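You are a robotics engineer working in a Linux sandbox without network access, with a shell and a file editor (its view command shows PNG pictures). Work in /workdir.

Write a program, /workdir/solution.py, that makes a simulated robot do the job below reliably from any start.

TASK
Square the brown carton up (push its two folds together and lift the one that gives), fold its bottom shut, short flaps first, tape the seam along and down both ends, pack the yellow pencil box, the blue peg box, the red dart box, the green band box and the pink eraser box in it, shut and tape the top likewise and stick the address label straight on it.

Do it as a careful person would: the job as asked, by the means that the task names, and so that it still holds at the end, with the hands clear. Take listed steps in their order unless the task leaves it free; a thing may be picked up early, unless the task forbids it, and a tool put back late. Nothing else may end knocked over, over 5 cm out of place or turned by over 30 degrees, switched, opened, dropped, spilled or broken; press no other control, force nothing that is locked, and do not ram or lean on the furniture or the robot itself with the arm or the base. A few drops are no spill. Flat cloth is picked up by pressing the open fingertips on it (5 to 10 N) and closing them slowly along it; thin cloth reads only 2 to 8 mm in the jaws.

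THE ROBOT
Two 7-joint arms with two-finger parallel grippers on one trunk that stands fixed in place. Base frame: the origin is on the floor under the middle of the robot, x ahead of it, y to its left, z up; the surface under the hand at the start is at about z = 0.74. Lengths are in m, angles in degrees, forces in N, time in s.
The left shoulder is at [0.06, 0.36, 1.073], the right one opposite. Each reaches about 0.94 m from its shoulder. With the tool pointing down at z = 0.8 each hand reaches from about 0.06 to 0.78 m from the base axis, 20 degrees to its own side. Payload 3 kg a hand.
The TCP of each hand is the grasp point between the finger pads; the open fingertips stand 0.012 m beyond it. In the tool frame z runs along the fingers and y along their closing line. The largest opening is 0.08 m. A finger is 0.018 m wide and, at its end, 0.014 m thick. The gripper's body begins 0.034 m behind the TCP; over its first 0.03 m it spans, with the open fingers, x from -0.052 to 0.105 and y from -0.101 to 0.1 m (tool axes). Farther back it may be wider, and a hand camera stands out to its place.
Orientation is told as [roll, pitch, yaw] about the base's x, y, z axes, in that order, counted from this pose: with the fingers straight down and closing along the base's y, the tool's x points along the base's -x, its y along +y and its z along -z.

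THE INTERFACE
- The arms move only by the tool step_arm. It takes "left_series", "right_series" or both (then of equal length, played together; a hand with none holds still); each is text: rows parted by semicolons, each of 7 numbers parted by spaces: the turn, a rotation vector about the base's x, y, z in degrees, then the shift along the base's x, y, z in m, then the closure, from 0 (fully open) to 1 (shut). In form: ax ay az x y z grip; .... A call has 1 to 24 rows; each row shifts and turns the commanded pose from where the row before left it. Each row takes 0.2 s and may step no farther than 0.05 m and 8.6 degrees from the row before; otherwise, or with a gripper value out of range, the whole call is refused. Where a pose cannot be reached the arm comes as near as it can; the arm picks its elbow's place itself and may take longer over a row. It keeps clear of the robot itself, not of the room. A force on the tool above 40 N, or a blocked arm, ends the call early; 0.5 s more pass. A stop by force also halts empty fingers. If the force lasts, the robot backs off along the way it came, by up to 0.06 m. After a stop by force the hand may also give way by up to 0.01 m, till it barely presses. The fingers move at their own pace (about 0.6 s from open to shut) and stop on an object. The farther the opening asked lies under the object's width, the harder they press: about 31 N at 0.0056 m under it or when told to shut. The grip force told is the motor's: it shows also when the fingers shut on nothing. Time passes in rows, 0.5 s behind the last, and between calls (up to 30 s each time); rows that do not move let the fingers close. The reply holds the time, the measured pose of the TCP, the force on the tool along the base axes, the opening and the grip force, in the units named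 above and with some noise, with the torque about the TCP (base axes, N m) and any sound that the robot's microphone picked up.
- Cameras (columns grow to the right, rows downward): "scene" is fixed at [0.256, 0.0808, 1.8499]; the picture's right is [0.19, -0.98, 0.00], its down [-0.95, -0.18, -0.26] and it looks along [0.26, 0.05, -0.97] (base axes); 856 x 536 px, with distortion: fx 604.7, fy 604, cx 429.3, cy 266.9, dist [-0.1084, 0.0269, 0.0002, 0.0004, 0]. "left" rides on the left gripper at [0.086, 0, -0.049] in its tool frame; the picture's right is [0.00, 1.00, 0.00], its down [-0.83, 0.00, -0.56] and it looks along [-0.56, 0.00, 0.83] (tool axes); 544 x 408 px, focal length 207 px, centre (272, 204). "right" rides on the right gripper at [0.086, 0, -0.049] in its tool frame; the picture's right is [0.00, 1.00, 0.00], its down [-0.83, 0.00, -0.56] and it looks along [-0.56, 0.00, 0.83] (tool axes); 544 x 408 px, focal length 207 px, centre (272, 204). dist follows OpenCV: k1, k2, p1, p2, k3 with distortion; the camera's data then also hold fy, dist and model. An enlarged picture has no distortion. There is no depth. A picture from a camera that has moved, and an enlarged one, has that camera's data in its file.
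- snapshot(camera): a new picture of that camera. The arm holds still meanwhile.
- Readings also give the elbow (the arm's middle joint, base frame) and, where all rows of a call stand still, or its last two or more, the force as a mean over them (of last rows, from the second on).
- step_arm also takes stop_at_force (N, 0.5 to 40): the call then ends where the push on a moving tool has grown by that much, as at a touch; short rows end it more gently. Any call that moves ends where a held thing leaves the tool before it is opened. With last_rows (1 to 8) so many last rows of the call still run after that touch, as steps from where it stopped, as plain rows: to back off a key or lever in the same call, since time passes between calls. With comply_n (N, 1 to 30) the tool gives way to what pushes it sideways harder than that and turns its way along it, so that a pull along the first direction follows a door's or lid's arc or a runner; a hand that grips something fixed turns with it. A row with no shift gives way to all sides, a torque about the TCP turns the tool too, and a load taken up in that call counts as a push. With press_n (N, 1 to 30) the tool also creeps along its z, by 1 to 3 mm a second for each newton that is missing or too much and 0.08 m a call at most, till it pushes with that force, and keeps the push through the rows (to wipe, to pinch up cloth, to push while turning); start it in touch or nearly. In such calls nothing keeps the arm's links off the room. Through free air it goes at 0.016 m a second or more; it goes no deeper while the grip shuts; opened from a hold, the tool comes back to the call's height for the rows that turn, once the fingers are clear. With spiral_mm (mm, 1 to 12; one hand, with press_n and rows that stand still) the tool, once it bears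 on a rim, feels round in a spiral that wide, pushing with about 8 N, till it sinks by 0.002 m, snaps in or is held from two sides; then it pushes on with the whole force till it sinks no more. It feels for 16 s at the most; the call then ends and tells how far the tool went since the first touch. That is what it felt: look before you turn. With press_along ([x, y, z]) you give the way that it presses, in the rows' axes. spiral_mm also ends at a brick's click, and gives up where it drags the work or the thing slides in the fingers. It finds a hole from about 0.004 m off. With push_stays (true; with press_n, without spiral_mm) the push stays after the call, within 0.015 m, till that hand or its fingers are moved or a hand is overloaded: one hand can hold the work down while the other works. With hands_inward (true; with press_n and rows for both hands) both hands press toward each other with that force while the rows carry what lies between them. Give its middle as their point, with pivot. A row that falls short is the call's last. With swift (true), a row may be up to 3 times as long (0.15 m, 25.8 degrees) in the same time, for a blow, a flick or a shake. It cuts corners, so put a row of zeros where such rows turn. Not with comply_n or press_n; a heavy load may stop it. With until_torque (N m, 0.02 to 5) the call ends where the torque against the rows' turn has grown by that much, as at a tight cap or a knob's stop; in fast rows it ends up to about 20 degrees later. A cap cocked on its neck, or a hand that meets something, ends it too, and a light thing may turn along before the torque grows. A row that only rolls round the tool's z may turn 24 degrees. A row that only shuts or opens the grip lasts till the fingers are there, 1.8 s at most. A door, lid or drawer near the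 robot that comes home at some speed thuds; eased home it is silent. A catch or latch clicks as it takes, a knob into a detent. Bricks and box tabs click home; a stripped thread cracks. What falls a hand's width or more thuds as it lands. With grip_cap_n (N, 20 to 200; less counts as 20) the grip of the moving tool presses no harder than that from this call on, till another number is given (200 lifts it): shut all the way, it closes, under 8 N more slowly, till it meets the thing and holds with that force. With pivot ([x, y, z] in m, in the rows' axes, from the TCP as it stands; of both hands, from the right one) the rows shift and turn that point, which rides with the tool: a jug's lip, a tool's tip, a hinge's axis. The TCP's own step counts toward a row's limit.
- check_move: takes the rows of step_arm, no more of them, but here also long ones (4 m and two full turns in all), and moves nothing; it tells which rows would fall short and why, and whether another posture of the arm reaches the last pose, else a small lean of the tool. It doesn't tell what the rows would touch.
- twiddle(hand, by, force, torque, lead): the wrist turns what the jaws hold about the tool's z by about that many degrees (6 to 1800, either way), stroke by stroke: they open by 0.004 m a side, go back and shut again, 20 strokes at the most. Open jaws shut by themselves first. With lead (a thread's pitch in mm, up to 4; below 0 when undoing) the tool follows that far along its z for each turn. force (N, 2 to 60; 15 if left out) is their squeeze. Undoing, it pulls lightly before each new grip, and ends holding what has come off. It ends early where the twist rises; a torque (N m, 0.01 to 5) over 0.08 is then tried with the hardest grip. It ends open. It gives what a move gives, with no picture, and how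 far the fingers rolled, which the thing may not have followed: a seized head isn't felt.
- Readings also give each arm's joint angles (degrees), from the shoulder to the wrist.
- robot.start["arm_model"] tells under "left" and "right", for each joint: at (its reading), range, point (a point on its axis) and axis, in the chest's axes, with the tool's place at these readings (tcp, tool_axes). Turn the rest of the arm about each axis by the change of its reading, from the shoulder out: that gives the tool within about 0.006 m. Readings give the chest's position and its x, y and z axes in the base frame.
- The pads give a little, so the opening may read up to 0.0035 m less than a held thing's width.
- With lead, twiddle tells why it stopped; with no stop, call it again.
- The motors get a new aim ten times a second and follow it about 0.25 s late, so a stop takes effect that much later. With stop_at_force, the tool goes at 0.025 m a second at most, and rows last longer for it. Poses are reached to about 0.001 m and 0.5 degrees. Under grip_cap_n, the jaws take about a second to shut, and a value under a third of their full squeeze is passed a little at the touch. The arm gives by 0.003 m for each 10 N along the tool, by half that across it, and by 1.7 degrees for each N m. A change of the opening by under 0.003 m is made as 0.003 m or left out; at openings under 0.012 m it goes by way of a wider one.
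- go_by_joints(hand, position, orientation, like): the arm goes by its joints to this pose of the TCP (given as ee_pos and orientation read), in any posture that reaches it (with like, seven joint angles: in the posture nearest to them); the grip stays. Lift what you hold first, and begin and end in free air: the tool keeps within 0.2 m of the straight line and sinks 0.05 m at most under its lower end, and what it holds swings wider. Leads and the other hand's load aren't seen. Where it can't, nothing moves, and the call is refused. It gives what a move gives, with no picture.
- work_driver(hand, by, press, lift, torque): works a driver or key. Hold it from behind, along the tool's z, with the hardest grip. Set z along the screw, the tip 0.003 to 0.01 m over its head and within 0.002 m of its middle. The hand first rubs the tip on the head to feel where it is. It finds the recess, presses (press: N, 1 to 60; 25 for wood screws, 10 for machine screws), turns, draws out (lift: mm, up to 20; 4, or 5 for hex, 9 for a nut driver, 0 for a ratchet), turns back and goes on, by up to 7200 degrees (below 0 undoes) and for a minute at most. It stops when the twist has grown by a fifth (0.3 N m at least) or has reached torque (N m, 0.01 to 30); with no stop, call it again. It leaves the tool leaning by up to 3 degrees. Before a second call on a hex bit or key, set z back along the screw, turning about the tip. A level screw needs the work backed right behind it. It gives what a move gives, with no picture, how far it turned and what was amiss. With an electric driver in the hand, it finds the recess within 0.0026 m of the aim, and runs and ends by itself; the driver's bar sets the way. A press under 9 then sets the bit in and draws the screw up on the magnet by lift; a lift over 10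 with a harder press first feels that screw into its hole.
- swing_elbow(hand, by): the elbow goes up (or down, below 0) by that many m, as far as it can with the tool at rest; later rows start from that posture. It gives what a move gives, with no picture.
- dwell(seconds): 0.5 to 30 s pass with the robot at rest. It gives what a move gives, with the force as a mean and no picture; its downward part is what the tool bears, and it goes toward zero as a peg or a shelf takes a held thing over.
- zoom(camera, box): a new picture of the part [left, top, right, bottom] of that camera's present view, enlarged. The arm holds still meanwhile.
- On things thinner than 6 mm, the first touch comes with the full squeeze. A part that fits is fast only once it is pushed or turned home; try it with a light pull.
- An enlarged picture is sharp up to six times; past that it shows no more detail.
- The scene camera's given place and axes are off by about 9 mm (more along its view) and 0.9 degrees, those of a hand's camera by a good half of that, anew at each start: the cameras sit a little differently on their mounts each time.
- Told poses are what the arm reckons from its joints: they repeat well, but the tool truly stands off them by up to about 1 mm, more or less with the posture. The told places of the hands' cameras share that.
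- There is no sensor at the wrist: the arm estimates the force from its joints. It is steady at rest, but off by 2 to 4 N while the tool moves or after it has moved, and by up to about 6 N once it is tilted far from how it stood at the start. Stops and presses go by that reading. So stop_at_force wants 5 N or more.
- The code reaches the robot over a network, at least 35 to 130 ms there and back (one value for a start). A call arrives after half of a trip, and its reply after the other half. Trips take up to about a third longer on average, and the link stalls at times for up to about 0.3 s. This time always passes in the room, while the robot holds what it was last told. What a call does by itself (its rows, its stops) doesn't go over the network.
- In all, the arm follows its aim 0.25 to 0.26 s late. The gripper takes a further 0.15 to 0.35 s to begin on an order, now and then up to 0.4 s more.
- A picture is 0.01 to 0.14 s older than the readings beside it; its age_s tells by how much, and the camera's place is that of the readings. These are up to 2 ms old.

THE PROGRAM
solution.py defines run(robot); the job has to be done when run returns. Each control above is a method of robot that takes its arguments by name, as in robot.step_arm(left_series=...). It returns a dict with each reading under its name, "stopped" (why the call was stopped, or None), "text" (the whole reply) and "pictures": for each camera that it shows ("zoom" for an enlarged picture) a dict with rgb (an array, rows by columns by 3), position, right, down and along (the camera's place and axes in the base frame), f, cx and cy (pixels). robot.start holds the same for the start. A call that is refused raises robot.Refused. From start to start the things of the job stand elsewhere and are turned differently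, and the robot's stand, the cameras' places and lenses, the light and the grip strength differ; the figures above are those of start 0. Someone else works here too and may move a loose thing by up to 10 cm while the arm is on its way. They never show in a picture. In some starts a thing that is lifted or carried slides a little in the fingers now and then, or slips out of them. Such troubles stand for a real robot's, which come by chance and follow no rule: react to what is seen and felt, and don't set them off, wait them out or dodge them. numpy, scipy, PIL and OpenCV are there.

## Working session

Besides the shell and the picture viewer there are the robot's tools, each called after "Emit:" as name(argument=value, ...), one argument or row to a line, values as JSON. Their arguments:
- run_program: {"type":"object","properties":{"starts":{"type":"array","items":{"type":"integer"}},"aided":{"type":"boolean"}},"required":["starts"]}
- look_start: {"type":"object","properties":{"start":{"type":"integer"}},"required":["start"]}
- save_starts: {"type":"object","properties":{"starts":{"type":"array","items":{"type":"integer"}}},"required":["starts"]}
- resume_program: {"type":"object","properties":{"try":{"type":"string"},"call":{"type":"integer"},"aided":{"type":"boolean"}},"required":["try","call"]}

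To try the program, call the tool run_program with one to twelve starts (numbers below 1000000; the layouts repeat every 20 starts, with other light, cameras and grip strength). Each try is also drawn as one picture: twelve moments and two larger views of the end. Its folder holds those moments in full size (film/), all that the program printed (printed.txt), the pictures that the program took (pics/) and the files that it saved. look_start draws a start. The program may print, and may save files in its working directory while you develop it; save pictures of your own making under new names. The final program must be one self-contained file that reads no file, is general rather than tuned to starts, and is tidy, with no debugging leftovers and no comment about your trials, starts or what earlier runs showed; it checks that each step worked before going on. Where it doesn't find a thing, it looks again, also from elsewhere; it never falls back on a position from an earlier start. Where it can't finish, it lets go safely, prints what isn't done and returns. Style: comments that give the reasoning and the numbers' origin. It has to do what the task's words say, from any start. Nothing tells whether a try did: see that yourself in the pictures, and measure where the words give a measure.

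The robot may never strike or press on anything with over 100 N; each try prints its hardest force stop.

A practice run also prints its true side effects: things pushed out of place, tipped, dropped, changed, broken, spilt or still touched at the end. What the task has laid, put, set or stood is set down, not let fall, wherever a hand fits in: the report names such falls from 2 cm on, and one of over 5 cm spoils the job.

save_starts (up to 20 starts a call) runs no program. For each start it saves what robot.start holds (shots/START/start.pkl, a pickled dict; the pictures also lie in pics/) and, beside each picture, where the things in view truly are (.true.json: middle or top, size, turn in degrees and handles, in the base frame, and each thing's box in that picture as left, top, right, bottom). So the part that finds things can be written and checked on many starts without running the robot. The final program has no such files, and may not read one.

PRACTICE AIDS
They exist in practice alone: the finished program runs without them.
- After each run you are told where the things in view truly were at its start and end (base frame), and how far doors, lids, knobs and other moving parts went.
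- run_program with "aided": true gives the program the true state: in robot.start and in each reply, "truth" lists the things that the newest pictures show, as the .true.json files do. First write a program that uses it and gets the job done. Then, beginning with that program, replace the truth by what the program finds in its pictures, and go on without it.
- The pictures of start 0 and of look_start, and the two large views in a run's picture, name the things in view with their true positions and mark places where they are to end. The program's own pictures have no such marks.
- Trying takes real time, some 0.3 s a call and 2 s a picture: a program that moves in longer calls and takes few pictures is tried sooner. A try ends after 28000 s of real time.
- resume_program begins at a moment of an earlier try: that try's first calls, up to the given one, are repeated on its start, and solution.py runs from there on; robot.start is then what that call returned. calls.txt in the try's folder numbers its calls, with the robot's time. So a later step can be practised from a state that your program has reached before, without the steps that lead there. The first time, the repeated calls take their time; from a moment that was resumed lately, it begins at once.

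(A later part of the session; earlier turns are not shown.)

```bash
cd /workdir; cat dev/things.py dev/head.py; sed -n 1,260p dev/vision.py
```

```text
# ---------------------------------------------------------------- the things of the job
# Sizes are those of this carton, these boxes, this gun and this label, in m.

LONG, SHORT, CARD, FLAP = 0.2, 0.14, 0.0035, 0.07  # walls from crease to crease, thickness, flaps
SHORT_CREASE, LONG_CREASE = 0.042, 0.0455  # the flaps' creases, from the middle of the walls
SLIT = 0.003  # the flaps end so far short of their walls' folds
RIM = LONG_CREASE + FLAP  # from there to the edge of an unfolded flap
LID = LONG_CREASE + CARD  # and to the face of a shut end
# Length, width, height; the hue and least depth of its colour; its place in the carton, along the seam toward the robot.
BOXES = {
    "yellow pencil box": ((0.094, 0.046, 0.020), (84, 0.6), -0.045),
    "blue peg box": ((0.080, 0.044, 0.032), (-132, 0.4), 0.003),
    "red dart box": ((0.090, 0.034, 0.022), (5, 0.4), 0.048),
    "green band box": ((0.054, 0.046, 0.034), (150, 0.3), -0.043),
    "pink eraser box": ((0.050, 0.040, 0.026), (-28, 0.2), 0.045),
}
TRAY_RIM = TABLE + 0.012
LABEL_LENGTH, LABEL_WIDTH = 0.114, 0.076
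FEEDER_WIDTH, FEEDER_TOP, FEEDER_SETBACK = 0.12, TABLE + 0.075, 0.026  # its middle lies behind the label's
# The gun is told from its roller: along the handle toward the head, across it toward the roll.
GUN_GRIP = (-0.174, 0.034)  # as near to its middle of mass as the handle goes
GUN_TINT = (9, 0.4, 21)  # hue, least depth and spread of its red, which reaches halfway to the tape's orange
GUN_HANDLE = 0.022  # its thickness between the jaws
GUN_MIDDLE = TABLE + 0.028  # height of the handle's middle where it lies on its side
GUN_BALLS = [(0, 0, 0.03), (-0.04, 0.02, 0.03), (-0.104, 0.059, 0.058), (-0.23, 0.034, 0.02), (-0.275, 0.034, 0.02)]
# Its red parts, told from the grip: the rounded handle with its bracket, and the face of the hub.
GUN_RED = [np.r_[[(x, 0.0115 * cos(a), 0.0115 * sin(a)) for x in (-0.116, 0.016) for a in range(0, 360, 30)],
                 grid((0.003, 0.016), (-0.008, 0.008), (-0.024,))],
           np.array([vec(0.0724, 0.027, 0.026) + 0.036 * heading(a) for a in range(0, 360, 15)])]
# The wrist leans toward the head by 8 degrees, which keeps its joints off their ends while taping.
GUN_IN_HAND = (rot(Y, -8) @ vec(GUN_GRIP[0], -GUN_GRIP[1], 0), rot(Y, -8))  # roller and axes, in tool axes
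FLAT, LYING, STANDING = "flat", "lying", "standing"


class Carton:
    """The carton: flat or lying on a short wall, with the end in work toward the robot, or standing with it up.

    u points to that end, s along the long walls (when it stands, toward the robot), n across them (then
    to the right), and m along the short walls, skew degrees off n. flaps[end, side] holds the folds:
    end 0 is the one in work, and the sides are those toward s, -s, n and -n.
    """

    def __init__(self, x, y, yaw, skew, stance, flaps=np.zeros((2, 4))):
        self.x, self.y, self.yaw, self.skew, self.stance = x, y, yaw, skew, stance
        self.flaps = np.array(flaps, float)
        self.depth = LID - CARD / 2 if self.flaps[1].min() > 80 else RIM  # to the other end
        front = -heading(yaw)
        right = vec(-front[1], front[0], 0)
        if stance == STANDING:
            self.u, self.s, self.n, height = Z, front, right, self.depth
        elif stance == LYING:
            self.u, self.s, self.n = front, right * sin(skew) - Z * cos(skew), right * cos(skew) + Z * sin(skew)
            height = CARD + LONG / 2 * cos(skew)
        else:
            self.u, self.s, self.n, height = front, right, Z, CARD + SHORT / 2 * cos(skew)
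        self.m = self.n * cos(skew) + self.s * sin(skew)
        self.centre = vec(x, y, TABLE + height)
        self.axes = np.c_[self.s, self.n, self.u]
        self.top = self.centre + self.u * LID

    def but(self, **changes):
        return Carton(**{**{k: getattr(self, k) for k in ("x", "y", "yaw", "skew", "stance", "flaps")}, **changes})

    def is_near(self, other, distance, degrees):
        return self.stance == other.stance and np.linalg.norm(self.centre - other.centre) < distance \
            and abs(wrap(self.yaw - other.yaw, 180)) < degrees

    def folded(self, sides, degrees):
        flaps = self.flaps.copy()
        flaps[0, sides] = degrees
        return self.but(flaps=flaps)

    def wall(self, side):
        """Middle of a wall's inner face, the way along it, its inward normal, its length and its flaps' crease."""
        k = 1 - 2 * (side % 2)
        if side < 2:
            outward = self.s * cos(self.skew) - self.n * sin(self.skew)
            return self.centre + k * self.s * LONG / 2, self.m, -k * outward, SHORT, SHORT_CREASE
        return self.centre + k * self.m * SHORT / 2, self.s, -k * self.n, LONG, LONG_CREASE

    def corners(self):
        reach = LID if self.flaps[0].min() > 80 else RIM
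        box = grid((-LONG / 2 - CARD, LONG / 2 + CARD), (-SHORT / 2 - CARD, SHORT / 2 + CARD), (-self.depth, reach))
        return self.centre + box @ np.array([self.s, self.m, self.u])

    def slabs(self):
        """Walls and flaps, each as a corner and the three edges from there."""
        slabs = []
        for side in range(4):
            middle, way, inward, length, crease = self.wall(side)
            slabs.append((middle - way * length / 2 - self.u * crease, way * length, self.u * 2 * crease, -inward * CARD))
            length -= 2 * SLIT
            for end, a in zip((self.u, -self.u), self.flaps[:, side]):
                slabs.append((middle - way * length / 2 + end * crease, way * length,
                              (end * cos(a) + inward * sin(a)) * FLAP, (end * sin(a) - inward * cos(a)) * CARD))
        return np.array(slabs)
"""Square, fold, tape, pack and label a carton with two arms, guided by the cameras on the hands.

The file runs from the bottom of things to the top: geometry, a model of the arms, moves that keep
clear of the room, the things' sizes, finding them in pictures, and the steps of the job.
"""


# ---------------------------------------------------------------- seeing

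CAMERA_PLACE = vec(0.086, 0, -0.049)  # in tool axes, as told
CAMERA_AXES = np.c_[Y, vec(-0.827, 0, -0.562), vec(-0.562, 0, 0.827)]  # right, down, along
PICTURE, FOCAL = vec(544, 408), 207.0
MOUNT_ERROR = (0.005,) * 3 + (0.007,) * 3
WOOD_TINT, TRAY_TINT = 0.08 + 0.24j, -0.13 - 0.06j
# How well the carton's outline lies on edges, from 0 to 1: a clear line gives about 0.9 and cluttered
# ground about 0.3. A wrong guess can match half of its edges, so only more than that is sure.
CHANCE, LIKELY, SURE = 0.35, 0.45, 0.58
FAINT = 0.018  # an edge counts from this change of tone a pixel on; wood grain and flutes stay under it


class Camera:
    """What has been learnt of one hand's camera."""

    def __init__(self):
        self.mount = np.zeros(6)  # its true less its told place and turn, in tool axes (m, radians)
        self.wood = np.zeros(2)  # the table's hues as it shows them


def sample(image, pixels):
    """The image's values at pixels, which count from its corner; zero outside it."""
    at = (pixels.reshape(-1, 2) - 0.5).astype(np.float32)
    at = np.resize(at, (len(at) // 1000 + 1, 1000, 2))  # remap takes no very long rows
    values = cv2.remap(image, at, None, cv2.INTER_LINEAR).reshape(-1, *image.shape[2:])
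    return values[:pixels.size // 2].reshape(pixels.shape[:-1] + image.shape[2:])


def heading_2d(degrees):
    return np.c_[cos(degrees), sin(degrees)]


def placed(points, x, y, yaw, z=0, pitch=0, roll=0):
    return points @ Rotation.from_euler("xyz", (roll, pitch, yaw), degrees=True).as_matrix().T + (x, y, z)


def blurred(image, pixels):
    return cv2.GaussianBlur(image, (0, 0), pixels)


class View:
    """A hand camera's picture, and the geometry that ties it to the room."""

    def __init__(self, arm, picture, camera):
        self.camera, self.tool = camera, arm.measured
        self.rgb = picture["rgb"].astype(np.float32)
        self.f, self.middle = picture["f"], vec(picture["cx"], picture["cy"])
        self.told = (np.array(picture["position"]), np.c_[picture["right"], picture["down"], picture["along"]])
        P, R = self.tool
        self.fingers = np.array([(P + R @ vec(-0.012, k * (arm.width / 2 - 0.001), 0.014), R @ X * 0.024,
                                  R @ Y * k * 0.028, R @ Z * -0.07) for k in (1, -1)])

    def eye(self, mount=None):
        mount = self.camera.mount if mount is None else mount
        R = self.tool[1]
        return self.told[0] + R @ mount[:3], Rotation.from_rotvec(R @ mount[3:]).as_matrix() @ self.told[1]

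    def pixels(self, points, mount=None):
        place, axes = self.eye(mount)
        d = (points - place) @ axes
        return self.middle + self.f * d[..., :2] / np.maximum(d[..., 2:], 1e-3)

    def rays(self, pixels, mount=None):
        d = (pixels - self.middle) / self.f
        return np.concatenate([d, np.ones_like(d[..., :1])], -1) @ self.eye(mount)[1].T

    def on_level(self, pixels, z):
        """Where the rays through pixels meet the height z."""
        place, rays = self.eye()[0], self.rays(pixels)
        return place + rays * ((z - place[2]) / np.minimum(rays[..., 2:], -1e-3))

    def cast(self, points, slabs):
        """How far before each point its ray enters one of the slabs (-1 m if it meets none), and that face's normal."""
        place, inverse = self.eye()[0], np.linalg.inv(slabs[:, 1:])
        start = np.einsum("ki,kij->kj", place - slabs[:, 0], inverse)[:, None]
        way = (points - slabs[:, :1]) @ inverse - start + 1e-12
        ends = (0.001 - start) / way, (0.999 - start) / way
        entries, leave = np.minimum(*ends), np.maximum(*ends).min(-1)
        enter = entries.max(-1)
        before = np.where(enter < leave, (1 - enter) * np.linalg.norm(points - place, axis=1), -1)
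        first = before.argmax(0), np.arange(len(points))
        normals = inverse[first[0], :, entries[first].argmax(1)]
        return before[first], normals / np.linalg.norm(normals, axis=1, keepdims=True)

    def shows(self, points, slabs=np.zeros((0, 4, 3))):
        """Which points lie in the picture, hidden neither by the slabs nor by the fingers."""
        pixels = self.pixels(points)
        return (self.cast(points, np.r_[slabs, self.fingers])[0] < 1e-4) & ((pixels > 4) & (pixels < PICTURE - 4)).all(-1)

    @cached_property
    def features(self):
        grey = cv2.resize(self.rgb.mean(2).astype(np.uint8), None, fx=2, fy=2, interpolation=cv2.INTER_CUBIC)
        spots, traits = cv2.SIFT_create(contrastThreshold=0.015, enable_precise_upscale=True).detectAndCompute(grey, None)
        return (np.array([spot.pt for spot in spots]) + 0.5) / 2, np.sqrt(traits / traits.sum(1, keepdims=True))

    @cached_property
    def raw_hues(self):
        """Logarithms of red over green and of green over blue, which shade leaves alone."""
        return -np.diff(np.log(blurred(self.rgb, 1.2) + 4), axis=2)

    @property
    def hues(self):
        """The same less the table's, which takes the colour of light and camera out."""
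        return np.moveaxis(self.raw_hues - self.camera.wood.astype(np.float32), 2, 0)

    @cached_property
    def tint(self):
        """Each pixel's colour as a complex number: its angle tells the hue, its size how far it is from grey."""
        warm, yellow = self.hues
        return warm + 1j * yellow + WOOD_TINT

    def tinted(self, hue, least, spread=16):
        return (np.abs(wrap(np.angle(self.tint, deg=True) - hue)) < spread) & (np.abs(self.tint) > least)

    def patches(self, mask, z, least, most):
        """Hulls (pixels) and middles of the mask's patches that cover least to most m² at the height z, largest first."""
        mask = cv2.morphologyEx(mask.astype(np.uint8), cv2.MORPH_CLOSE, np.ones((3, 3)))
        found = []
        for contour in cv2.findContours(mask, cv2.RETR_EXTERNAL, cv2.CHAIN_APPROX_SIMPLE)[0]:
            hull = cv2.convexHull(contour)[:, 0] + 0.5
            m = cv2.moments(self.on_level(hull, z)[:, :2].astype(np.float32))
            if least < m["m00"] < most:
                found.append((m["m00"], hull, vec(m["m10"] / m["m00"], m["m01"] / m["m00"], z)))
        return [patch[1:] for patch in sorted(found, key=lambda patch: -patch[0])]

    def fit(self, hulls, shapes, start):
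        """The pose (see placed) that brings the outlines of some sets of points onto as many hulls; and the miss in m."""
        ways = heading_2d(np.arange(0, 360, 10))
        tips = [hull[(hull @ ways.T).argmax(0)] for hull in hulls]
        whole = np.concatenate([((tip > 2) & (tip < PICTURE - 2)).all(1) for tip in tips])
        scale = (placed(shapes[0].mean(0), *start) - self.eye()[0]) @ self.eye()[1][:, 2] / self.f

        def misses(x):
            drawn = [self.pixels(placed(shape, *x)) for shape in shapes]
            return scale * whole * np.concatenate([(d @ ways.T).max(0) - (tip * ways).sum(1) for d, tip in zip(drawn, tips)])

        steps = vec(0.001, 0.001, 1, 0.001, 1, 1)[:len(start)]
        fit = least_squares(misses, start, loss="soft_l1", f_scale=0.001, x_scale=steps, max_nfev=30)
        return fit.x, np.abs(fit.fun[whole]).mean() if whole.mean() > 0.8 else np.inf

    @cached_property
    def tones(self):
        """Brightness, and two differences of colour, which count more: card on wood differs little else."""
        r, g, b = np.moveaxis(blurred(self.rgb, 0.6), 2, 0)
        k = np.exp(self.camera.wood).astype(np.float32)
        return np.dstack([(r + g + b) / 3, 3 * (r - g * k[0]), 1.5 * (g - b * k[1])])

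    @cached_property
    def edges(self):
        """How clear (0 to 1) an edge beside brown card is, for each of 12 directions and each pixel.

        Smoothed over 9 pixels along it, the flutes in a cut edge turn into one dark band.
        """
        warm, yellow = self.hues
        # Card is 0.045 warmer than wood.
        brown = cv2.dilate(((warm > 0.012) & (warm < 0.25) & (np.abs(yellow - 0.1) < 0.25)).astype(np.uint8), np.ones((9, 9)))
        light = blurred(self.tones[..., 0], 3) + 20
        y, x = np.mgrid[-10:11, -10:11]
        maps = []
        for a in range(0, 180, 15):
            along, across = x * cos(a) + y * sin(a), y * cos(a) - x * sin(a)
            kernel = across * np.exp(-(along / 6) ** 2 - across ** 2 / 2)
            slope = (cv2.filter2D(self.tones, -1, kernel / (kernel * across).sum()) ** 2).sum(2) / light ** 2
            maps.append(blurred(brown * slope / (slope + FAINT ** 2), 1.2))
        return np.pad(maps, ((0, 0), (0, 1), (0, 1)))

    @cached_property
    def wide_edges(self):
        """The same, widened for a search in long steps."""
        return np.array([blurred(cv2.dilate(m, np.ones((5, 5))), 2.5) for m in self.edges])


class Pair:
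    """Spots that two views both show. The two rays to each must meet, which tells about the mounts."""

    def __init__(self, a, b):
        self.views = (a, b)
        found = [m for m, rival in cv2.BFMatcher().knnMatch(a.features[1], b.features[1], 2) if m.distance < 0.8 * rival.distance]
        self.spots = np.array([a.features[0][[m.queryIdx for m in found]], b.features[0][[m.trainIdx for m in found]]])
        moved = np.linalg.norm(self.spots[0] - self.spots[1], axis=1) > 25  # spots on the fingers stay put
        self.spots = self.spots[:, moved & (np.abs(self.misses({})) < 14)]

    def misses(self, mounts):
        a, b = (view.eye(mounts.get(view.camera))[0] for view in self.views)
        rays = [view.rays(spots, mounts.get(view.camera)) for view, spots in zip(self.views, self.spots)]
        rays /= np.linalg.norm(rays, axis=2, keepdims=True)
        planes = np.cross(unit(b - a), rays)
        return FOCAL * (planes[0] * rays[1]).sum(1) / np.sqrt((planes ** 2).sum((0, 2)))


class Outline:
    """Points along those edges of some slabs that a view shows."""

    def __init__(self, view, slabs, spacing=0.008):
        self.view = view
        spots = []
        for k, sizes in enumerate(np.linalg.norm(slabs[:, 1:], axis=2)):
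            for axis in np.flatnonzero(sizes > 0.02):
                n = round(sizes[axis] / spacing)
                local = np.roll(np.c_[np.repeat((np.arange(n) + 0.5) / n, 4), np.tile([(0, 0), (0, 1), (1, 0), (1, 1)], (n, 1))], axis, 1)
                spots.append(np.c_[np.tile((k, axis), (4 * n, 1)), local])
        spots = np.concatenate(spots)
        self.slab, axis, self.local = spots[:, 0].astype(int), spots[:, 1].astype(int), spots[:, 2:]
        points = self.points(slabs)
        keep = np.flatnonzero(view.shows(points, slabs))
        # Only a step in depth or a sharp bend makes an edge; an unbent crease is just a soft line.
        aside = np.cross(points - view.eye()[0], slabs[self.slab, 1 + axis])[keep]
        aside *= 0.0003 / np.linalg.norm(aside, axis=1, keepdims=True)
        (a, m), (b, n) = (view.cast(points[keep] + k * aside, slabs) for k in (1, -1))
        keep = keep[(np.abs(a - b) > 0.003) | (np.abs((m * n).sum(1)) < 0.8)]
        self.slab, self.local, self.start = self.slab[keep], self.local[keep], points[keep]
        self.pixels = view.pixels(self.start)
        way = view.pixels(self.start + slabs[self.slab, 1 + axis[keep]] * 0.01) - self.pixels
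        self.way = way / np.linalg.norm(way, axis=1, keepdims=True)
        self.normal = self.way[:, ::-1] * (1, -1)

    def points(self, slabs):
        return slabs[self.slab, 0] + np.einsum("ni,nij->nj", self.local, slabs[self.slab, 1:])

    def support(self, shifts=np.zeros((1, 3)), wide=False):
        """For each shift of the slabs, how well each point lies on an edge of its own direction."""
        direction = np.round(np.degrees(np.arctan2(*self.way.T[::-1])) / 15).astype(int) % 12
        x, y = np.moveaxis(np.clip(self.view.pixels(self.start + shifts[:, None]), -1, PICTURE).astype(int), -1, 0)
        return (self.view.wide_edges if wide else self.view.edges)[direction, y, x]

    def snap(self, reach):
        """Find the picture's edge beside each point, up to reach pixels off, and how far it is to be trusted."""
        steps = np.arange(-reach - 1, reach + 1.1, 0.5)
        across = self.pixels[:, None] + self.normal[:, None] * steps[:, None]
        profile = np.mean([sample(self.view.tones, across + self.way[:, None] * d) for d in range(-4, 5)], 0)
        slope = np.linalg.norm(profile[:, 2:] - profile[:, :-2], axis=2) / (profile[..., :1].mean(1) + 20)
        before, here, after = slope[:, :-2], slope[:, 1:-1], slope[:, 2:]
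        clear = np.where((here >= before) & (here > after), here ** 2 / (here ** 2 + FAINT ** 2), 0)
        rows = np.arange(len(clear)), (clear * np.exp(-(steps[2:-2] / reach) ** 2)).argmax(1)
        rest = (after - before)[rows] / np.maximum(4 * (2 * here - before - after)[rows], 1e-9)
        self.found = self.pixels + self.normal * (steps[2:-2][rows[1]] + np.clip(rest, -0.25, 0.25))[:, None]
        self.trust = clear[rows]
        return self

    def misses(self, slabs, mount=None):
        return self.trust * ((self.view.pixels(self.points(slabs), mount) - self.found) * self.normal).sum(1)


def robust_line(x, y, tolerance):
    """Slope and offset of the line that most points lie on, and their share."""
    i, j = np.random.default_rng(0).integers(len(x), size=(2, 200))
    slopes = (y[i] - y[j]) / (x[i] - x[j] + 1e-9)
    near = np.abs(y - y[i, None] - slopes[:, None] * (x - x[i, None])) < tolerance
    best = near[near.sum(1).argmax()]
    return np.polyfit(x[best], y[best], 1), best.mean()


class Eyes:
    """Finds things in the hand cameras' pictures. Each finder gives None where it is not sure."""

    def __init__(self, robot):
        self.robot = robot
```

```bash
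cd /workdir; sed -n 260,500p dev/vision.py
```

```text
        self.robot = robot
        self.cameras = {"left": Camera(), "right": Camera()}

    def look(self, arm, point=None, size=None):
        """The whole picture, or an enlarged part that is size wide at point."""
        if point is None:
            picture = self.robot.snapshot(camera=arm.name)["pictures"][arm.name]
        else:
            d = ((point - arm.measured[0]) @ arm.measured[1] - CAMERA_PLACE) @ CAMERA_AXES
            half = PICTURE / 2 * min(1, FOCAL * size / d[2] / PICTURE[0])
            middle = np.clip(PICTURE / 2 + FOCAL * d[:2] / d[2], half, PICTURE - half)
            box = np.r_[middle - half, middle + half].round().astype(int).tolist()
            picture = self.robot.zoom(camera=arm.name, box=box)["pictures"]["zoom"]
        return View(arm, picture, self.cameras[arm.name])

    def calibrate(self, views):
        """Learn each camera's colours from the table, and its mount from matching spots and the flat carton."""
        for view in views[::len(views) // 2]:
            points = grid(np.arange(0.38, 0.65, 0.005), np.arange(-0.4, 0.5, 0.005), (TABLE,))
            hues = sample(view.raw_hues, view.pixels(points[view.shows(points)]))
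            # Wood and card are the yellowest of the large things, and of the two the wood is the cooler.
            view.camera.wood = np.percentile(hues[np.abs(hues[:, 1] - np.percentile(hues[:, 1], 70)) < 0.07], 25, axis=0)
        pairs, flat = [Pair(a, b) for a, b in combinations(views, 2)], Carton(0.48, -0.03, 0, 88, FLAT)
        self.settle([], flat, (12, 4, 1.5), pairs)
        flat = self.place(views[0], flat, 0.15, range(-180, 180, 4))[0]
        flat = self.settle(views[:1], flat, (5, 3))
        return self.settle(views, flat, (4, 3, 2, 2), pairs)

    def place(self, view, guess, far, turns, skews=(0,)):
        """For each turn and skew the carton's best place up to far from the guess, the best fits first."""
        step = far ** 0.6 / 45
        steps = step * np.arange(-round(far / step), round(far / step) + 1)
        shifts, fits = grid(steps, steps, (0,)), []
        for turn, skew, _ in grid(turns, skews, (0,)):
            carton = guess.but(yaw=wrap(guess.yaw + turn), skew=guess.skew + skew)
            score = (Outline(view, carton.slabs(), 0.012).support(shifts, far > 0.05) - CHANCE).sum(1)
            dx, dy, _ = shifts[score.argmax()]
            fits.append((score.max(), carton.but(x=carton.x + dx, y=carton.y + dy)))
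        return [carton for _, carton in sorted(fits, key=lambda fit: -fit[0])]

    def settle(self, views, carton, reaches, pairs=()):
        """Bring the carton's edges onto those in the views; given pairs, adjust the cameras' mounts with it."""
        cameras = list(self.cameras.values()) if pairs else []
        # How far each number may be off; that counts only where the edges say little. Flaps that
        # are folded right down cannot move, and they leave the carton no skew.
        bends = (carton.flaps[0] < 80) * float(carton.stance != FLAT)
        loose = vec(0.01, 0.01, 5, 5 * bends.min(), *bends, *MOUNT_ERROR * len(cameras))
        usual = vec(carton.x, carton.y, carton.yaw, carton.skew, *carton.flaps[0], *np.zeros(6 * len(cameras)))
        off = vec(*np.zeros(8), *np.ravel([camera.mount / MOUNT_ERROR for camera in cameras]))

        def model(off):
            x = usual + off * loose
            return (carton.but(x=x[0], y=x[1], yaw=x[2], skew=x[3], flaps=[x[4:8], carton.flaps[1]]),
                    dict(zip(cameras, x[8:].reshape(-1, 6))))

        def misses(off):
            fitted, mounts = model(off)
            slabs = fitted.slabs()
            return np.concatenate([outline.misses(slabs, mounts.get(outline.view.camera)) for outline in outlines]
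                                  + [pair.misses(mounts) for pair in pairs] + [0.3 * off])

        for reach in reaches:
            outlines = [Outline(view, model(off)[0].slabs(), 0.005).snap(reach) for view in views]
            off = least_squares(misses, off, loss="cauchy", f_scale=reach / 4, max_nfev=15).x
            for camera, mount in model(off)[1].items():
                camera.mount = mount
        return model(off)[0]

    def carton(self, view, guesses):
        """The carton as the best of the guesses has it, near by or else anywhere; and how well it fits."""
        def support(carton):
            return Outline(view, carton.slabs()).support()

        def score(carton):
            return (support(carton) - CHANCE).sum()

        def fitted(guess, wide):
            shut = guess.flaps.max() > 80
            skews = vec(0) if shut or guess.skew > 80 else vec(-1, 0, 1)
            carton = guess.but(skew=0) if shut else guess
            if wide:
                carton = self.place(view, carton, 0.13, range(-60, 61, 4), 8 * skews)[0]
            rivals = self.place(view, carton, 0.02, np.arange(-7.5, 8, 1.5), np.unique(np.add.outer(9 * skews, 3 * skews)))[:3]
            for side in np.flatnonzero((guess.flaps[0] > 20) & (guess.flaps[0] < 80)):
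                angle = max(np.arange(-4, 80, 2), key=lambda a: score(rivals[0].folded(side, a)))
                rivals = [rival.folded(side, angle) for rival in rivals]
            return [self.settle([view], self.place(view, rival, 0.004, (-0.5, 0, 0.5), 1.5 * skews)[0], (2.5, 2)) for rival in rivals]

        fits = []
        for wide in (False, True):
            # The first guess is the expected one. Loose flaps let a wrong one gain a tenth or so by chance.
            fits += [(score(carton) * (1.2 if guess is guesses[0] else 1), carton)
                     for guess in guesses for carton in fitted(guess, wide)]
            best = max(fits, key=lambda fit: fit[0])[1]
            if support(best).mean() > SURE:
                break
        return best, support(best).mean()

    def bounds(self, views):
        """From a chart of the table: y of the wall, x of the leaflet's foot, and the spots that the tray covers."""
        xs, ys = np.arange(0.3, 0.95, 0.005), np.arange(-0.12, 0.8, 0.005)
        spots = grid(xs, ys, (TABLE,))
        seen = np.ma.masked_all((len(views), len(spots), 2))
        for k, view in enumerate(views):
            shown = view.shows(spots)
            seen[k, shown] = sample(np.dstack([view.tint.real, view.tint.imag]), view.pixels(spots[shown]))
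        # The median leaves out what stands over the table, as that covers other spots in each view.
        tint = (np.ma.median(seen, 0).filled(9) @ (1, 1j)).reshape(len(xs), len(ys))

        def solid(mask):
            return cv2.morphologyEx(mask.astype(np.uint8), cv2.MORPH_OPEN, np.ones((3, 3))) > 0

        x, y, _ = spots.T.reshape(3, *tint.shape)
        wood = solid(np.abs(tint - WOOD_TINT) < 0.09) & (x > 0.42)
        wall = np.median([ys[row].max() for row in wood if row.any()] or [0.51])  # it rises from the table's left edge
        white = solid(np.abs(tint) < 0.08) & (x > 0.58) & (y < wall - 0.02)
        count, parts, sizes, _ = cv2.connectedComponentsWithStats(white.astype(np.uint8))
        leaflet = x[parts == 1 + sizes[1:, cv2.CC_STAT_AREA].argmax()].min() - 0.005 if count > 1 else 0.62
        tray = solid(np.abs(tint - TRAY_TINT) < 0.07) & (y > 0.1) & (y < wall - 0.01) & (x > 0.34)
        return wall, leaflet, spots[tray.ravel()]

    def gun(self, view):
        """The spot to grip the gun by, and the ways toward its head and out of its hub.

        It lies on its plate, but after a fall it may lean on something or stand on its roll.
        """
        fits = [(0.0045, None)]
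        for handle, hub in permutations(view.patches(view.tinted(*GUN_TINT), TABLE + 0.04, 0.0012, 0.01), 2):
            ahead, usual = hub[1] - handle[1], GUN_RED[1].mean(0) - GUN_RED[0].mean(0)
            if abs(np.linalg.norm(ahead) - np.linalg.norm(usual)) > 0.05:
                continue
            yaw = bearing(ahead) - bearing(usual)
            hulls, start = [handle[0], hub[0]], (*(handle[1] + heading(yaw) * 0.05)[:2], yaw)
            x, miss = view.fit(hulls, [shape + Z * GUN_MIDDLE for shape in GUN_RED], start)
            fits.append((miss, (vec(*x[:2], GUN_MIDDLE), heading(x[2]), Z)))
            for roll in (-80, -40, 0, 40, 80) if miss > 0.0012 else ():
                x, miss = view.fit(hulls, GUN_RED, (*start, GUN_MIDDLE + 0.02, 0, roll))
                grip, nose, out = placed(np.array([(0, 0, 0), X, Z]), *x)
                if -0.02 < grip[2] - TABLE < 0.1 and abs(x[4]) < 42 and (view.eye()[0] - grip) @ (out - grip) > 0 and (out - grip)[2] < cos(5):
                    fits.append((miss + 0.0007, (grip, nose - grip, out - grip)))  # a freer fit is always a little better
        self.miss = min(fits, key=lambda fit: fit[0])[0]  # DEV
        return min(fits, key=lambda fit: fit[0])[1]

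    def box(self, view, name):
        """A box's middle, the way of its length and its size as it lies, on any of its faces."""
        (a, b, c), (hue, least), _ = BOXES[name]
        warmer = hue + 0.13 * wrap(np.angle(WOOD_TINT, deg=True) - hue)  # its shaded sides are lit by the table
        pure, fits = view.tinted(hue, least), []
        for mask in (pure, view.tinted(warmer, least, 29)):
            for hull, middle in view.patches(mask, TABLE + 0.02, 0.6 * b * c, 3 * a * b)[:3]:
                if pure[cv2.fillConvexPoly(np.zeros(pure.shape, np.uint8), hull.astype(np.int32), 1) > 0].mean() < 0.06:
                    continue  # the wider range of hues also takes in other things
                pixel = np.linalg.norm(middle - view.eye()[0]) / view.f
                # After a slip it may lie on its side or on another box, but a poor fit is the likelier reason.
                for size, base, doubt in (((a, b, c), 0.003, 0), ((a, c, b), 0.002, 0.0003), ((b, c, a), 0.002, 0.0008),
                                          ((a, b, c), 0.03, 0.0005)):
                    z = TABLE + base + size[2] / 2
                    corners = grid((-0.5, 0.5), (-0.5, 0.5), (-0.5, 0.5)) * size + Z * z
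                    for yaw in (0, 60, 120):
                        x, miss = view.fit([hull], [corners], vec(*middle[:2], yaw))
                        if miss + doubt < 0.0025 + pixel:
                            fits.append((miss + doubt, (vec(x[0], x[1], z), heading(x[2]), size)))
        self.miss = min([f[0] for f in fits] + [1])  # DEV
        return min(fits, key=lambda fit: fit[0])[1] if fits else None

    def share(self, view, spots, tint):
        """The share of the spots that show a colour."""
        return sample(view.tinted(*tint).astype(np.float32), view.pixels(spots)).mean()

    def inside(self, view, carton, name):
        """Whether a box's colour shows in the carton, over 2 cm² or more."""
        spots = grid(np.arange(-0.09, 0.09, 0.002), np.arange(-0.06, 0.06, 0.002), (-0.015,))
        return self.share(view, carton.centre + spots @ carton.axes.T, BOXES[name][1]) * 0.18 * 0.12 > 2e-4

    def gapes(self, view, carton):
        """Whether the dark inside shows through the middle of a top that should be shut."""
        spots = carton.top + grid(np.arange(-0.06, 0.03, 0.003), np.arange(-0.06, 0.06, 0.003), (0,)) @ carton.axes.T
        light = sample(blurred(view.rgb.mean(2), 2), view.pixels(spots))
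        self.dark = np.percentile(light, 3) / np.percentile(light, 75)  # DEV
        return np.percentile(light, 3) < 0.4 * np.percentile(light, 75)

    def label(self, view):
        """The middle of the label on its feeder, and the way of its length."""
        z = FEEDER_TOP
        light = blurred(view.rgb.mean(2), 0.8)
        fits = [(0.003, None)]
        corners = grid((-LABEL_LENGTH / 2, LABEL_LENGTH / 2), (-LABEL_WIDTH / 2, LABEL_WIDTH / 2), (z,))
        for level in np.percentile(light, 99.5) * vec(0.55, 0.7, 0.85):  # it is the whitest thing, but may lie in shade
            area = LABEL_LENGTH * LABEL_WIDTH
            for hull, middle in view.patches((np.abs(view.tint) < 0.11) & (light > level), z, 0.85 * area, 1.15 * area):
                for yaw in (0, 60, 120):
                    x, miss = view.fit([hull], [corners], vec(*middle[:2], yaw))
                    fits.append((miss, (vec(x[0], x[1], z), heading(wrap(x[2], 180)))))
        return min(fits, key=lambda fit: fit[0])[1]

    def label_slant(self, view, carton):
        """Degrees between the seam and the outer edge of the label on the carton's right flap."""
        s, n = np.arange(-0.04, 0.04, 0.002), np.arange(0.028, 0.072, 0.0005)  # beside the tape, which may glare
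        spots = carton.top + grid(s, n, (0,)) @ carton.axes.T
        white = sample(np.abs(view.tint), view.pixels(spots)).reshape(len(s), len(n)) < 0.15
        if white.mean() > 0.4:
            return np.degrees(np.arctan(robust_line(s, white.sum(1) * 0.0005, 0.001)[0][0]))

    def taped(self, view, spots, across):
        """Whether each spot differs from the card on both sides of it, as tape does: it is orange, or it glares."""
        tones = np.dstack([view.tint.real, view.tint.imag, 0.4 * np.log(blurred(view.rgb.mean(2), 1.2) + 4)])
        seen = sample(tones, view.pixels(spots + across * vec(-0.01, 0.01, -0.042, 0.042)[:, None, None]))
        return np.linalg.norm(seen[:2] - seen[2:], axis=2).min(0) > 0.055  # bare card varies by up to 0.03

    def handle(self, view):
        """The held gun's handle in tool axes: x of its front end (NaN if hidden), z of its back, and its slope.

        It runs up the middle of the picture, and its width in each row tells how near it is.
        """
        r, g, b = np.moveaxis(blurred(view.rgb, 1), 2, 0)
        slope, rows = np.gradient(cv2.blur(r - (g + b) / 2, (1, 5)), axis=1), np.arange(4, 290, 2)
        edges = []
        for k in (1, -1):
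            columns = 150 + (k * slope[rows, 150:394]).argmax(1)
            before, here, after = (slope[rows, columns + d] for d in (-1, 0, 1))
            line, share = robust_line(rows, columns + 0.5 + (after - before) / (4 * here - 2 * before - 2 * after + 1e-9), 1)
            if share < 0.4:
                return None
            edges.append(np.c_[np.polyval(line, rows), rows])
        if (edges[1] - edges[0])[:, 0].min() < 35:
            return None
        P, R = view.tool
        place = (view.eye()[0] - P) @ R
        left, right = (view.rays(edge) @ R for edge in edges)
        spine = place + (left + right) / 2 * (GUN_HANDLE / (right - left)[:, 1:2])
        slope, height = np.polyfit(spine[:, 0], spine[:, 2], 1)
        height -= 0.01  # its rounded back stands so far over its widest part
        # Its end is grey, and the roll behind it is yellowish.
        rows = np.arange(310, 408)
        columns = np.polyval(np.polyfit(edges[0][:, 1], (edges[0] + edges[1])[:, 0] / 2, 1), rows).round().astype(int)
        tone = np.log([np.mean([c[rows, np.clip(columns + d, 0, 543)] for d in range(-15, 16)], 0) + 4 for c in (g, b)])
        step = (tone[0] - tone[1])[4:] - (tone[0] - tone[1])[:-4]
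        row = 2 + step.argmax()
        ray = view.rays(vec(columns[row], rows[row])) @ R
        end = place[0] + ray[0] * (height + slope * place[0] - place[2]) / (ray[2] - slope * ray[0])
        return vec(end if step.max() > 0.15 else np.nan, height, -np.degrees(np.arctan(slope)))
```

Emit:
resume_program(
  try="111_start130",
  call=395,
  aided=true,
)

```text
start 130: the program ran to its end; ended at 833 s after 55 calls; force stops 0; side effects: none; picture: runs/112_start130/film.png
truly, at the start (base frame, m): brown carton middle [0.442, 0.122, 0.742], turned -98.0 degrees; yellow pencil box middle [0.606, 0.3, 0.754], turned 178.0 degrees; brown carton inside top [0.403, 0.128, 0.813], turned -98.0 degrees; blue peg box middle [0.612, 0.385, 0.76], turned 178.0 degrees; red dart box middle [0.612, 0.47, 0.755], turned 178.0 degrees; green band box middle [0.498, 0.34, 0.761], turned 178.0 degrees; pink eraser box middle [0.502, 0.439, 0.757], turned 178.0 degrees; address label middle [0.403, -0.458, 0.815], turned -105.0 degrees; carton leaflet middle [0.728, -0.013, 0.873], turned -88.0 degrees; brown carton back top flap middle [0.502, -0.028, 0.751], turned to 0.0 degrees (shut 90.0, open 0.0); grey stock tray middle [0.562, 0.387, 0.746], turned 178.0 degrees; brown carton right top flap middle [0.494, -0.057, 0.744], turned to -0.0 degrees (shut 90.0, open 0.0); brown carton front top flap middle [0.523, 0.11, 0.742], turned to 0.0 degrees (shut 90.0, open 0.0); brown carton left top flap middle [0.523, 0.141, 0.748], turned to 0.0 degrees (shut 90.0, open 0.0); brown carton back wall middle [0.422, -0.016, 0.751], turned to 178.0 degrees (shut 90.0, open 0.0); brown carton right wall middle [0.418, -0.046, 0.744], turned to 2.0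 degrees (shut 90.0, open 0.0)
truly, at the end (base frame, m): brown carton middle [0.436, 0.122, 0.787], turned -1.0 degrees; yellow pencil box middle [0.48, 0.05, 0.757], turned 89.0 degrees; brown carton inside top [0.434, 0.05, 0.748], turned -1.0 degrees; blue peg box middle [0.431, 0.049, 0.759], turned 89.0 degrees; red dart box middle [0.386, 0.051, 0.758], turned 89.0 degrees; green band box middle [0.479, 0.048, 0.784], turned 89.0 degrees; pink eraser box middle [0.387, 0.051, 0.782], turned 88.0 degrees; address label middle [0.436, 0.026, 0.835], turned -90.0 degrees; label feeder middle [0.428, -0.465, 0.777], turned -105.0 degrees; brown carton front top flap middle [0.435, 0.086, 0.833], turned to 90.1 degrees (shut 90.0, open 0.0); red tape gun middle [0.439, -0.259, 0.769], turned 7.0 degrees; grey stock tray middle [0.562, 0.387, 0.746], turned 178.0 degrees; brown carton right top flap middle [0.5, 0.048, 0.829], turned to 89.8 degrees (shut 90.0, open 0.0); brown carton left top flap middle [0.368, 0.051, 0.829], turned to 89.8 degrees (shut 90.0, open 0.0); brown carton back top flap middle [0.434, 0.014, 0.833], turned to 90.1 degrees (shut 90.0, open 0.0); brown carton right wall middle [0.536, 0.048, 0.787], turned to 89.7 degrees (shut 90.0, open 0.0)
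truly, parts that move: brown carton back top flap turns from 90 (shut) to 0 (open) degrees: 0 at the start, -0.9 to 90.2 on the way, 90.1 at the end; brown carton right top flap turns from 90 (shut) to 0 (open) degrees: -0 at the start, -0 to 109.4 on the way, 89.8 at the end; brown carton front top flap turns from 90 (shut) to 0 (open) degrees: 0 at the start, 0 to 90.2 on the way, 90.1 at the end; brown carton left top flap turns from 90 (shut) to 0 (open) degrees: 0 at the start, 0 to 108.2 on the way, 89.8 at the end; brown carton back wall turns from 90 (shut) to 0 (open) degrees: 178 at the start, 45 to 178 on the way, 90.3 at the end; brown carton right wall turns from 90 (shut) to 0 (open) degrees: 2 at the start, 2 to 135 on the way, 89.7 at the end; brown carton right bottom flap turns from 90 (shut) to 0 (open) degrees: -0 at the start, -0 to 108.1 on the way, 89.7 at the end; brown carton back bottom flap turns from 90 (shut) to 0 (open) degrees: 0 at the start, -1.4 to 90.1 on the way, 90 at the end
```

```bash
cd /workdir; cat runs/112_start130/log.txt | cut -c1-170 | tail -40; cat runs/112_start130/printed.txt | head
```

```text
  !way left (27,-5,11,140,1,45,-55) (32,-5,5,140,0,45,-54)
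   standing (0.439,0.051) d(2,-2) yaw -0.5 skew 0.0 (90,90,90,90) q0.63 err (3.5,1.4) 0.7 -0.1 
## 14 stick the label on t=740
    label67 (0.402,-0.458,0.815) -14 err (-0.6,-0.4,0.0) 0.8
   52 35
  !way right (40,-62,-88,155,147,-24,-109) (39,-64,-87,156,143,-25,-104)
  !way right (46,-63,-101,154,140,-18,-111) (45,-65,-100,156,134,-19,-104)
[label] |R (352,-453,831) e(-1.4,0.5,7.7) F(-3.7,0.5,26.4) w8.2
  !way right (12,-33,-19,149,70,-14,-115) (8,-33,-17,150,65,-13,-110)
  !plan left label (3.00,4.33,3.03,6.44,0.03) (1.0,1.0,0.0,0.0,0.5) (-7,27,42,113,-2,70,-95) -> (-6,30,41,114,-4,67,-94)
[pinned] |L (478,47,853) e(-0.5,-0.3,1.3) F(0.0,1.0,5.0) w0.0 |R (394,19,863) e(0.7,0.0,4.4) F(2.2,-2.8,15.3) w0.4
   standing (0.437,0.053) d(-3,1) yaw -1.5 skew 0.0 (90,90,90,90) q0.60 err (2.4,2.5) -0.3 -0.1 
   label slant 1.2642255746532214
## 15 take the hands clear t=814
  !way right (17,-38,-30,149,88,-15,-113) (13,-37,-27,150,85,-12,-109)
  !way right (47,-61,-77,151,147,-25,-94) (47,-63,-76,152,142,-26,-88)
```

```bash
cd /workdir; for d in runs/1[01]*; do grep -h -B8 '^\[label\]' $d/log.txt 2>/dev/null| grep -E '^\[label\]|^   [0-9]+ [0-9]+$' | tr '\n' ' ' | cut -c1-100 | sed "s|^|$d |"; grep -h '^\[pinned\]' $d/log.txt | sed 's/.*|R/   pinned R/' ; done 2>/dev/null | grep -v '^runs/[0-9_a-z]* $' | paste - - | tail -32
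```

```text
runs/105_start112    40 15 [label] |R (439,-461,831) e(-1.4,0.9,7.2) F(-7.1,8.5,22.8) w4.0 	   pinned R (464,25,860) e(0.4,-0.1,1.8) F(0.7,2.8,8.1) w0.4
runs/105_start113    40 15 [label] |R (482,-500,829) e(-2.8,0.7,5.7) F(-11.5,7.7,15.7) w4.8 	   pinned R (459,25,860) e(0.3,0.3,2.1) F(-0.3,0.2,5.3) w0.3
runs/105_start114    40 15 [label] |R (473,-515,830) e(-3.2,0.5,6.0) F(-8.8,2.4,18.9) w4.3 	   pinned R (480,25,861) e(1.1,0.1,2.7) F(3.0,-2.4,6.4) w0.3
runs/107_start116    40 15 [label] |R (521,-453,831) e(-2.3,0.1,7.8) F(-11.2,3.6,20.3) w3.2 	   pinned R (469,25,861) e(0.2,0.4,2.5) F(-0.1,-0.9,7.7) w0.2
runs/107_start117    40 15 [label] |R (417,-514,826) e(-3.4,-0.6,2.2) F(-10.8,2.3,9.2) w6.7 	   pinned R (424,28,860) e(0.5,0.2,2.3) F(0.0,2.5,6.1) w0.5
runs/107_start118    40 15 [label] |R (415,-482,828) e(-2.6,-1.5,4.4) F(-10.2,-2.2,14.5) w5.6 	   pinned R (421,23,860) e(0.4,-0.0,1.5) F(-1.3,-2.4,7.9) w0.4
runs/107_start119    40 15 [label] |R (559,-376,832) e(-2.0,0.1,8.1) F(-10.5,-2.7,20.6) w3.5 	   pinned R (471,17,860) e(0.5,-0.3,2.2) F(0.4,-4.1,7.4) w0.3
runs/108_start121    40 15 [label] |R (420,-553,827) e(-2.8,-0.2,3.5) F(-7.8,-2.1,10.3) w6.0 	   pinned R (387,24,860) e(0.4,-0.2,1.8) F(-0.4,-1.3,4.5) w0.4
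runs/108_start122    40 15 [label] |R (571,-364,831) e(-2.9,0.6,7.3) F(-12.6,0.5,20.0) w3.8 	   pinned R (471,24,860) e(0.3,0.4,1.3) F(-2.1,-0.5,3.6) w0.3
runs/108_start123    40 15 [label] |R (424,-434,828) e(-2.8,-0.0,4.3) F(-10.2,1.1,17.6) w5.4 	   pinned R (398,28,860) e(0.1,0.1,1.7) F(-0.9,-1.1,3.6) w0.3
runs/108_start124    40 15 [label] |R (440,-466,828) e(-3.3,-1.7,4.1) F(-13.6,-2.5,16.2) w5.3 	   pinned R (430,23,861) e(0.3,0.6,2.6) F(-1.5,-1.0,7.2) w0.2
runs/108_start125    40 15 [label] |R (417,-487,829) e(-3.5,0.5,5.4) F(-12.9,2.7,20.5) w4.5 	   pinned R (399,25,860) e(0.3,0.1,2.3) F(2.6,-1.3,4.9) w0.3
runs/108_start127    40 15 [label] |R (489,-430,827) e(-2.8,0.2,3.4) F(-10.3,2.2,11.9) w6.5 	   pinned R (421,27,860) e(0.2,0.2,1.3) F(-0.8,-0.9,5.3) w0.3
runs/111_start128    40 15 [label] |R (467,-488,827) e(-3.1,-0.5,3.3) F(-4.5,1.2,8.9) w5.8 	   pinned R (425,24,861) e(-0.0,-0.1,2.7) F(4.9,0.2,6.1) w0.5
runs/111_start129    40 15 [label] |R (481,-522,826) e(-3.2,0.4,3.0) F(-9.2,2.7,10.8) w6.7 	   pinned R (436,24,860) e(-0.2,0.4,1.7) F(-0.2,1.1,6.6) w0.4
runs/111_start130    52 35 [label] |R (352,-452,831) e(-1.5,0.2,7.4) F(-4.6,1.6,27.1) w8.6 	runs/111_start131    40 15 [label] |R (430,-499,828) e(-3.1,-0.3,4.1) F(-7.6,1.7,12.4) w5.3 
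   pinned R (441,25,861) e(0.4,0.7,2.6) F(2.6,1.3,6.4) w0.3	runs/111_start132    40 15 [label] |R (437,-462,827) e(-3.1,0.5,3.2) F(-7.8,2.0,11.6) w6.0 
   pinned R (463,26,860) e(1.2,0.0,1.8) F(1.7,-0.3,3.5) w0.5	runs/111_start133    40 15 [label] |R (482,-501,827) e(-3.0,0.1,3.6) F(-6.1,0.8,5.7) w6.0 
   pinned R (457,24,860) e(0.3,-0.0,2.1) F(1.6,-1.8,1.7) w0.3	runs/111_start134    40 15 [label] |R (473,-514,827) e(-3.2,-0.1,3.7) F(-7.5,2.2,11.8) w5.7 
   pinned R (477,30,860) e(0.5,0.3,2.2) F(1.4,-0.8,6.6) w0.3	runs/111_start135    40 15 [label] |R (441,-438,826) e(-3.1,-0.0,2.4) F(-9.2,-1.0,11.6) w6.8 
   pinned R (429,23,860) e(0.1,0.4,1.8) F(2.3,-1.6,3.9) w0.4	runs/112_start130    52 35 [label] |R (352,-453,831) e(-1.4,0.5,7.7) F(-3.7,0.5,26.4) w8.2 
   pinned R (394,19,863) e(0.7,0.0,4.4) F(2.2,-2.8,15.3) w0.4	
```

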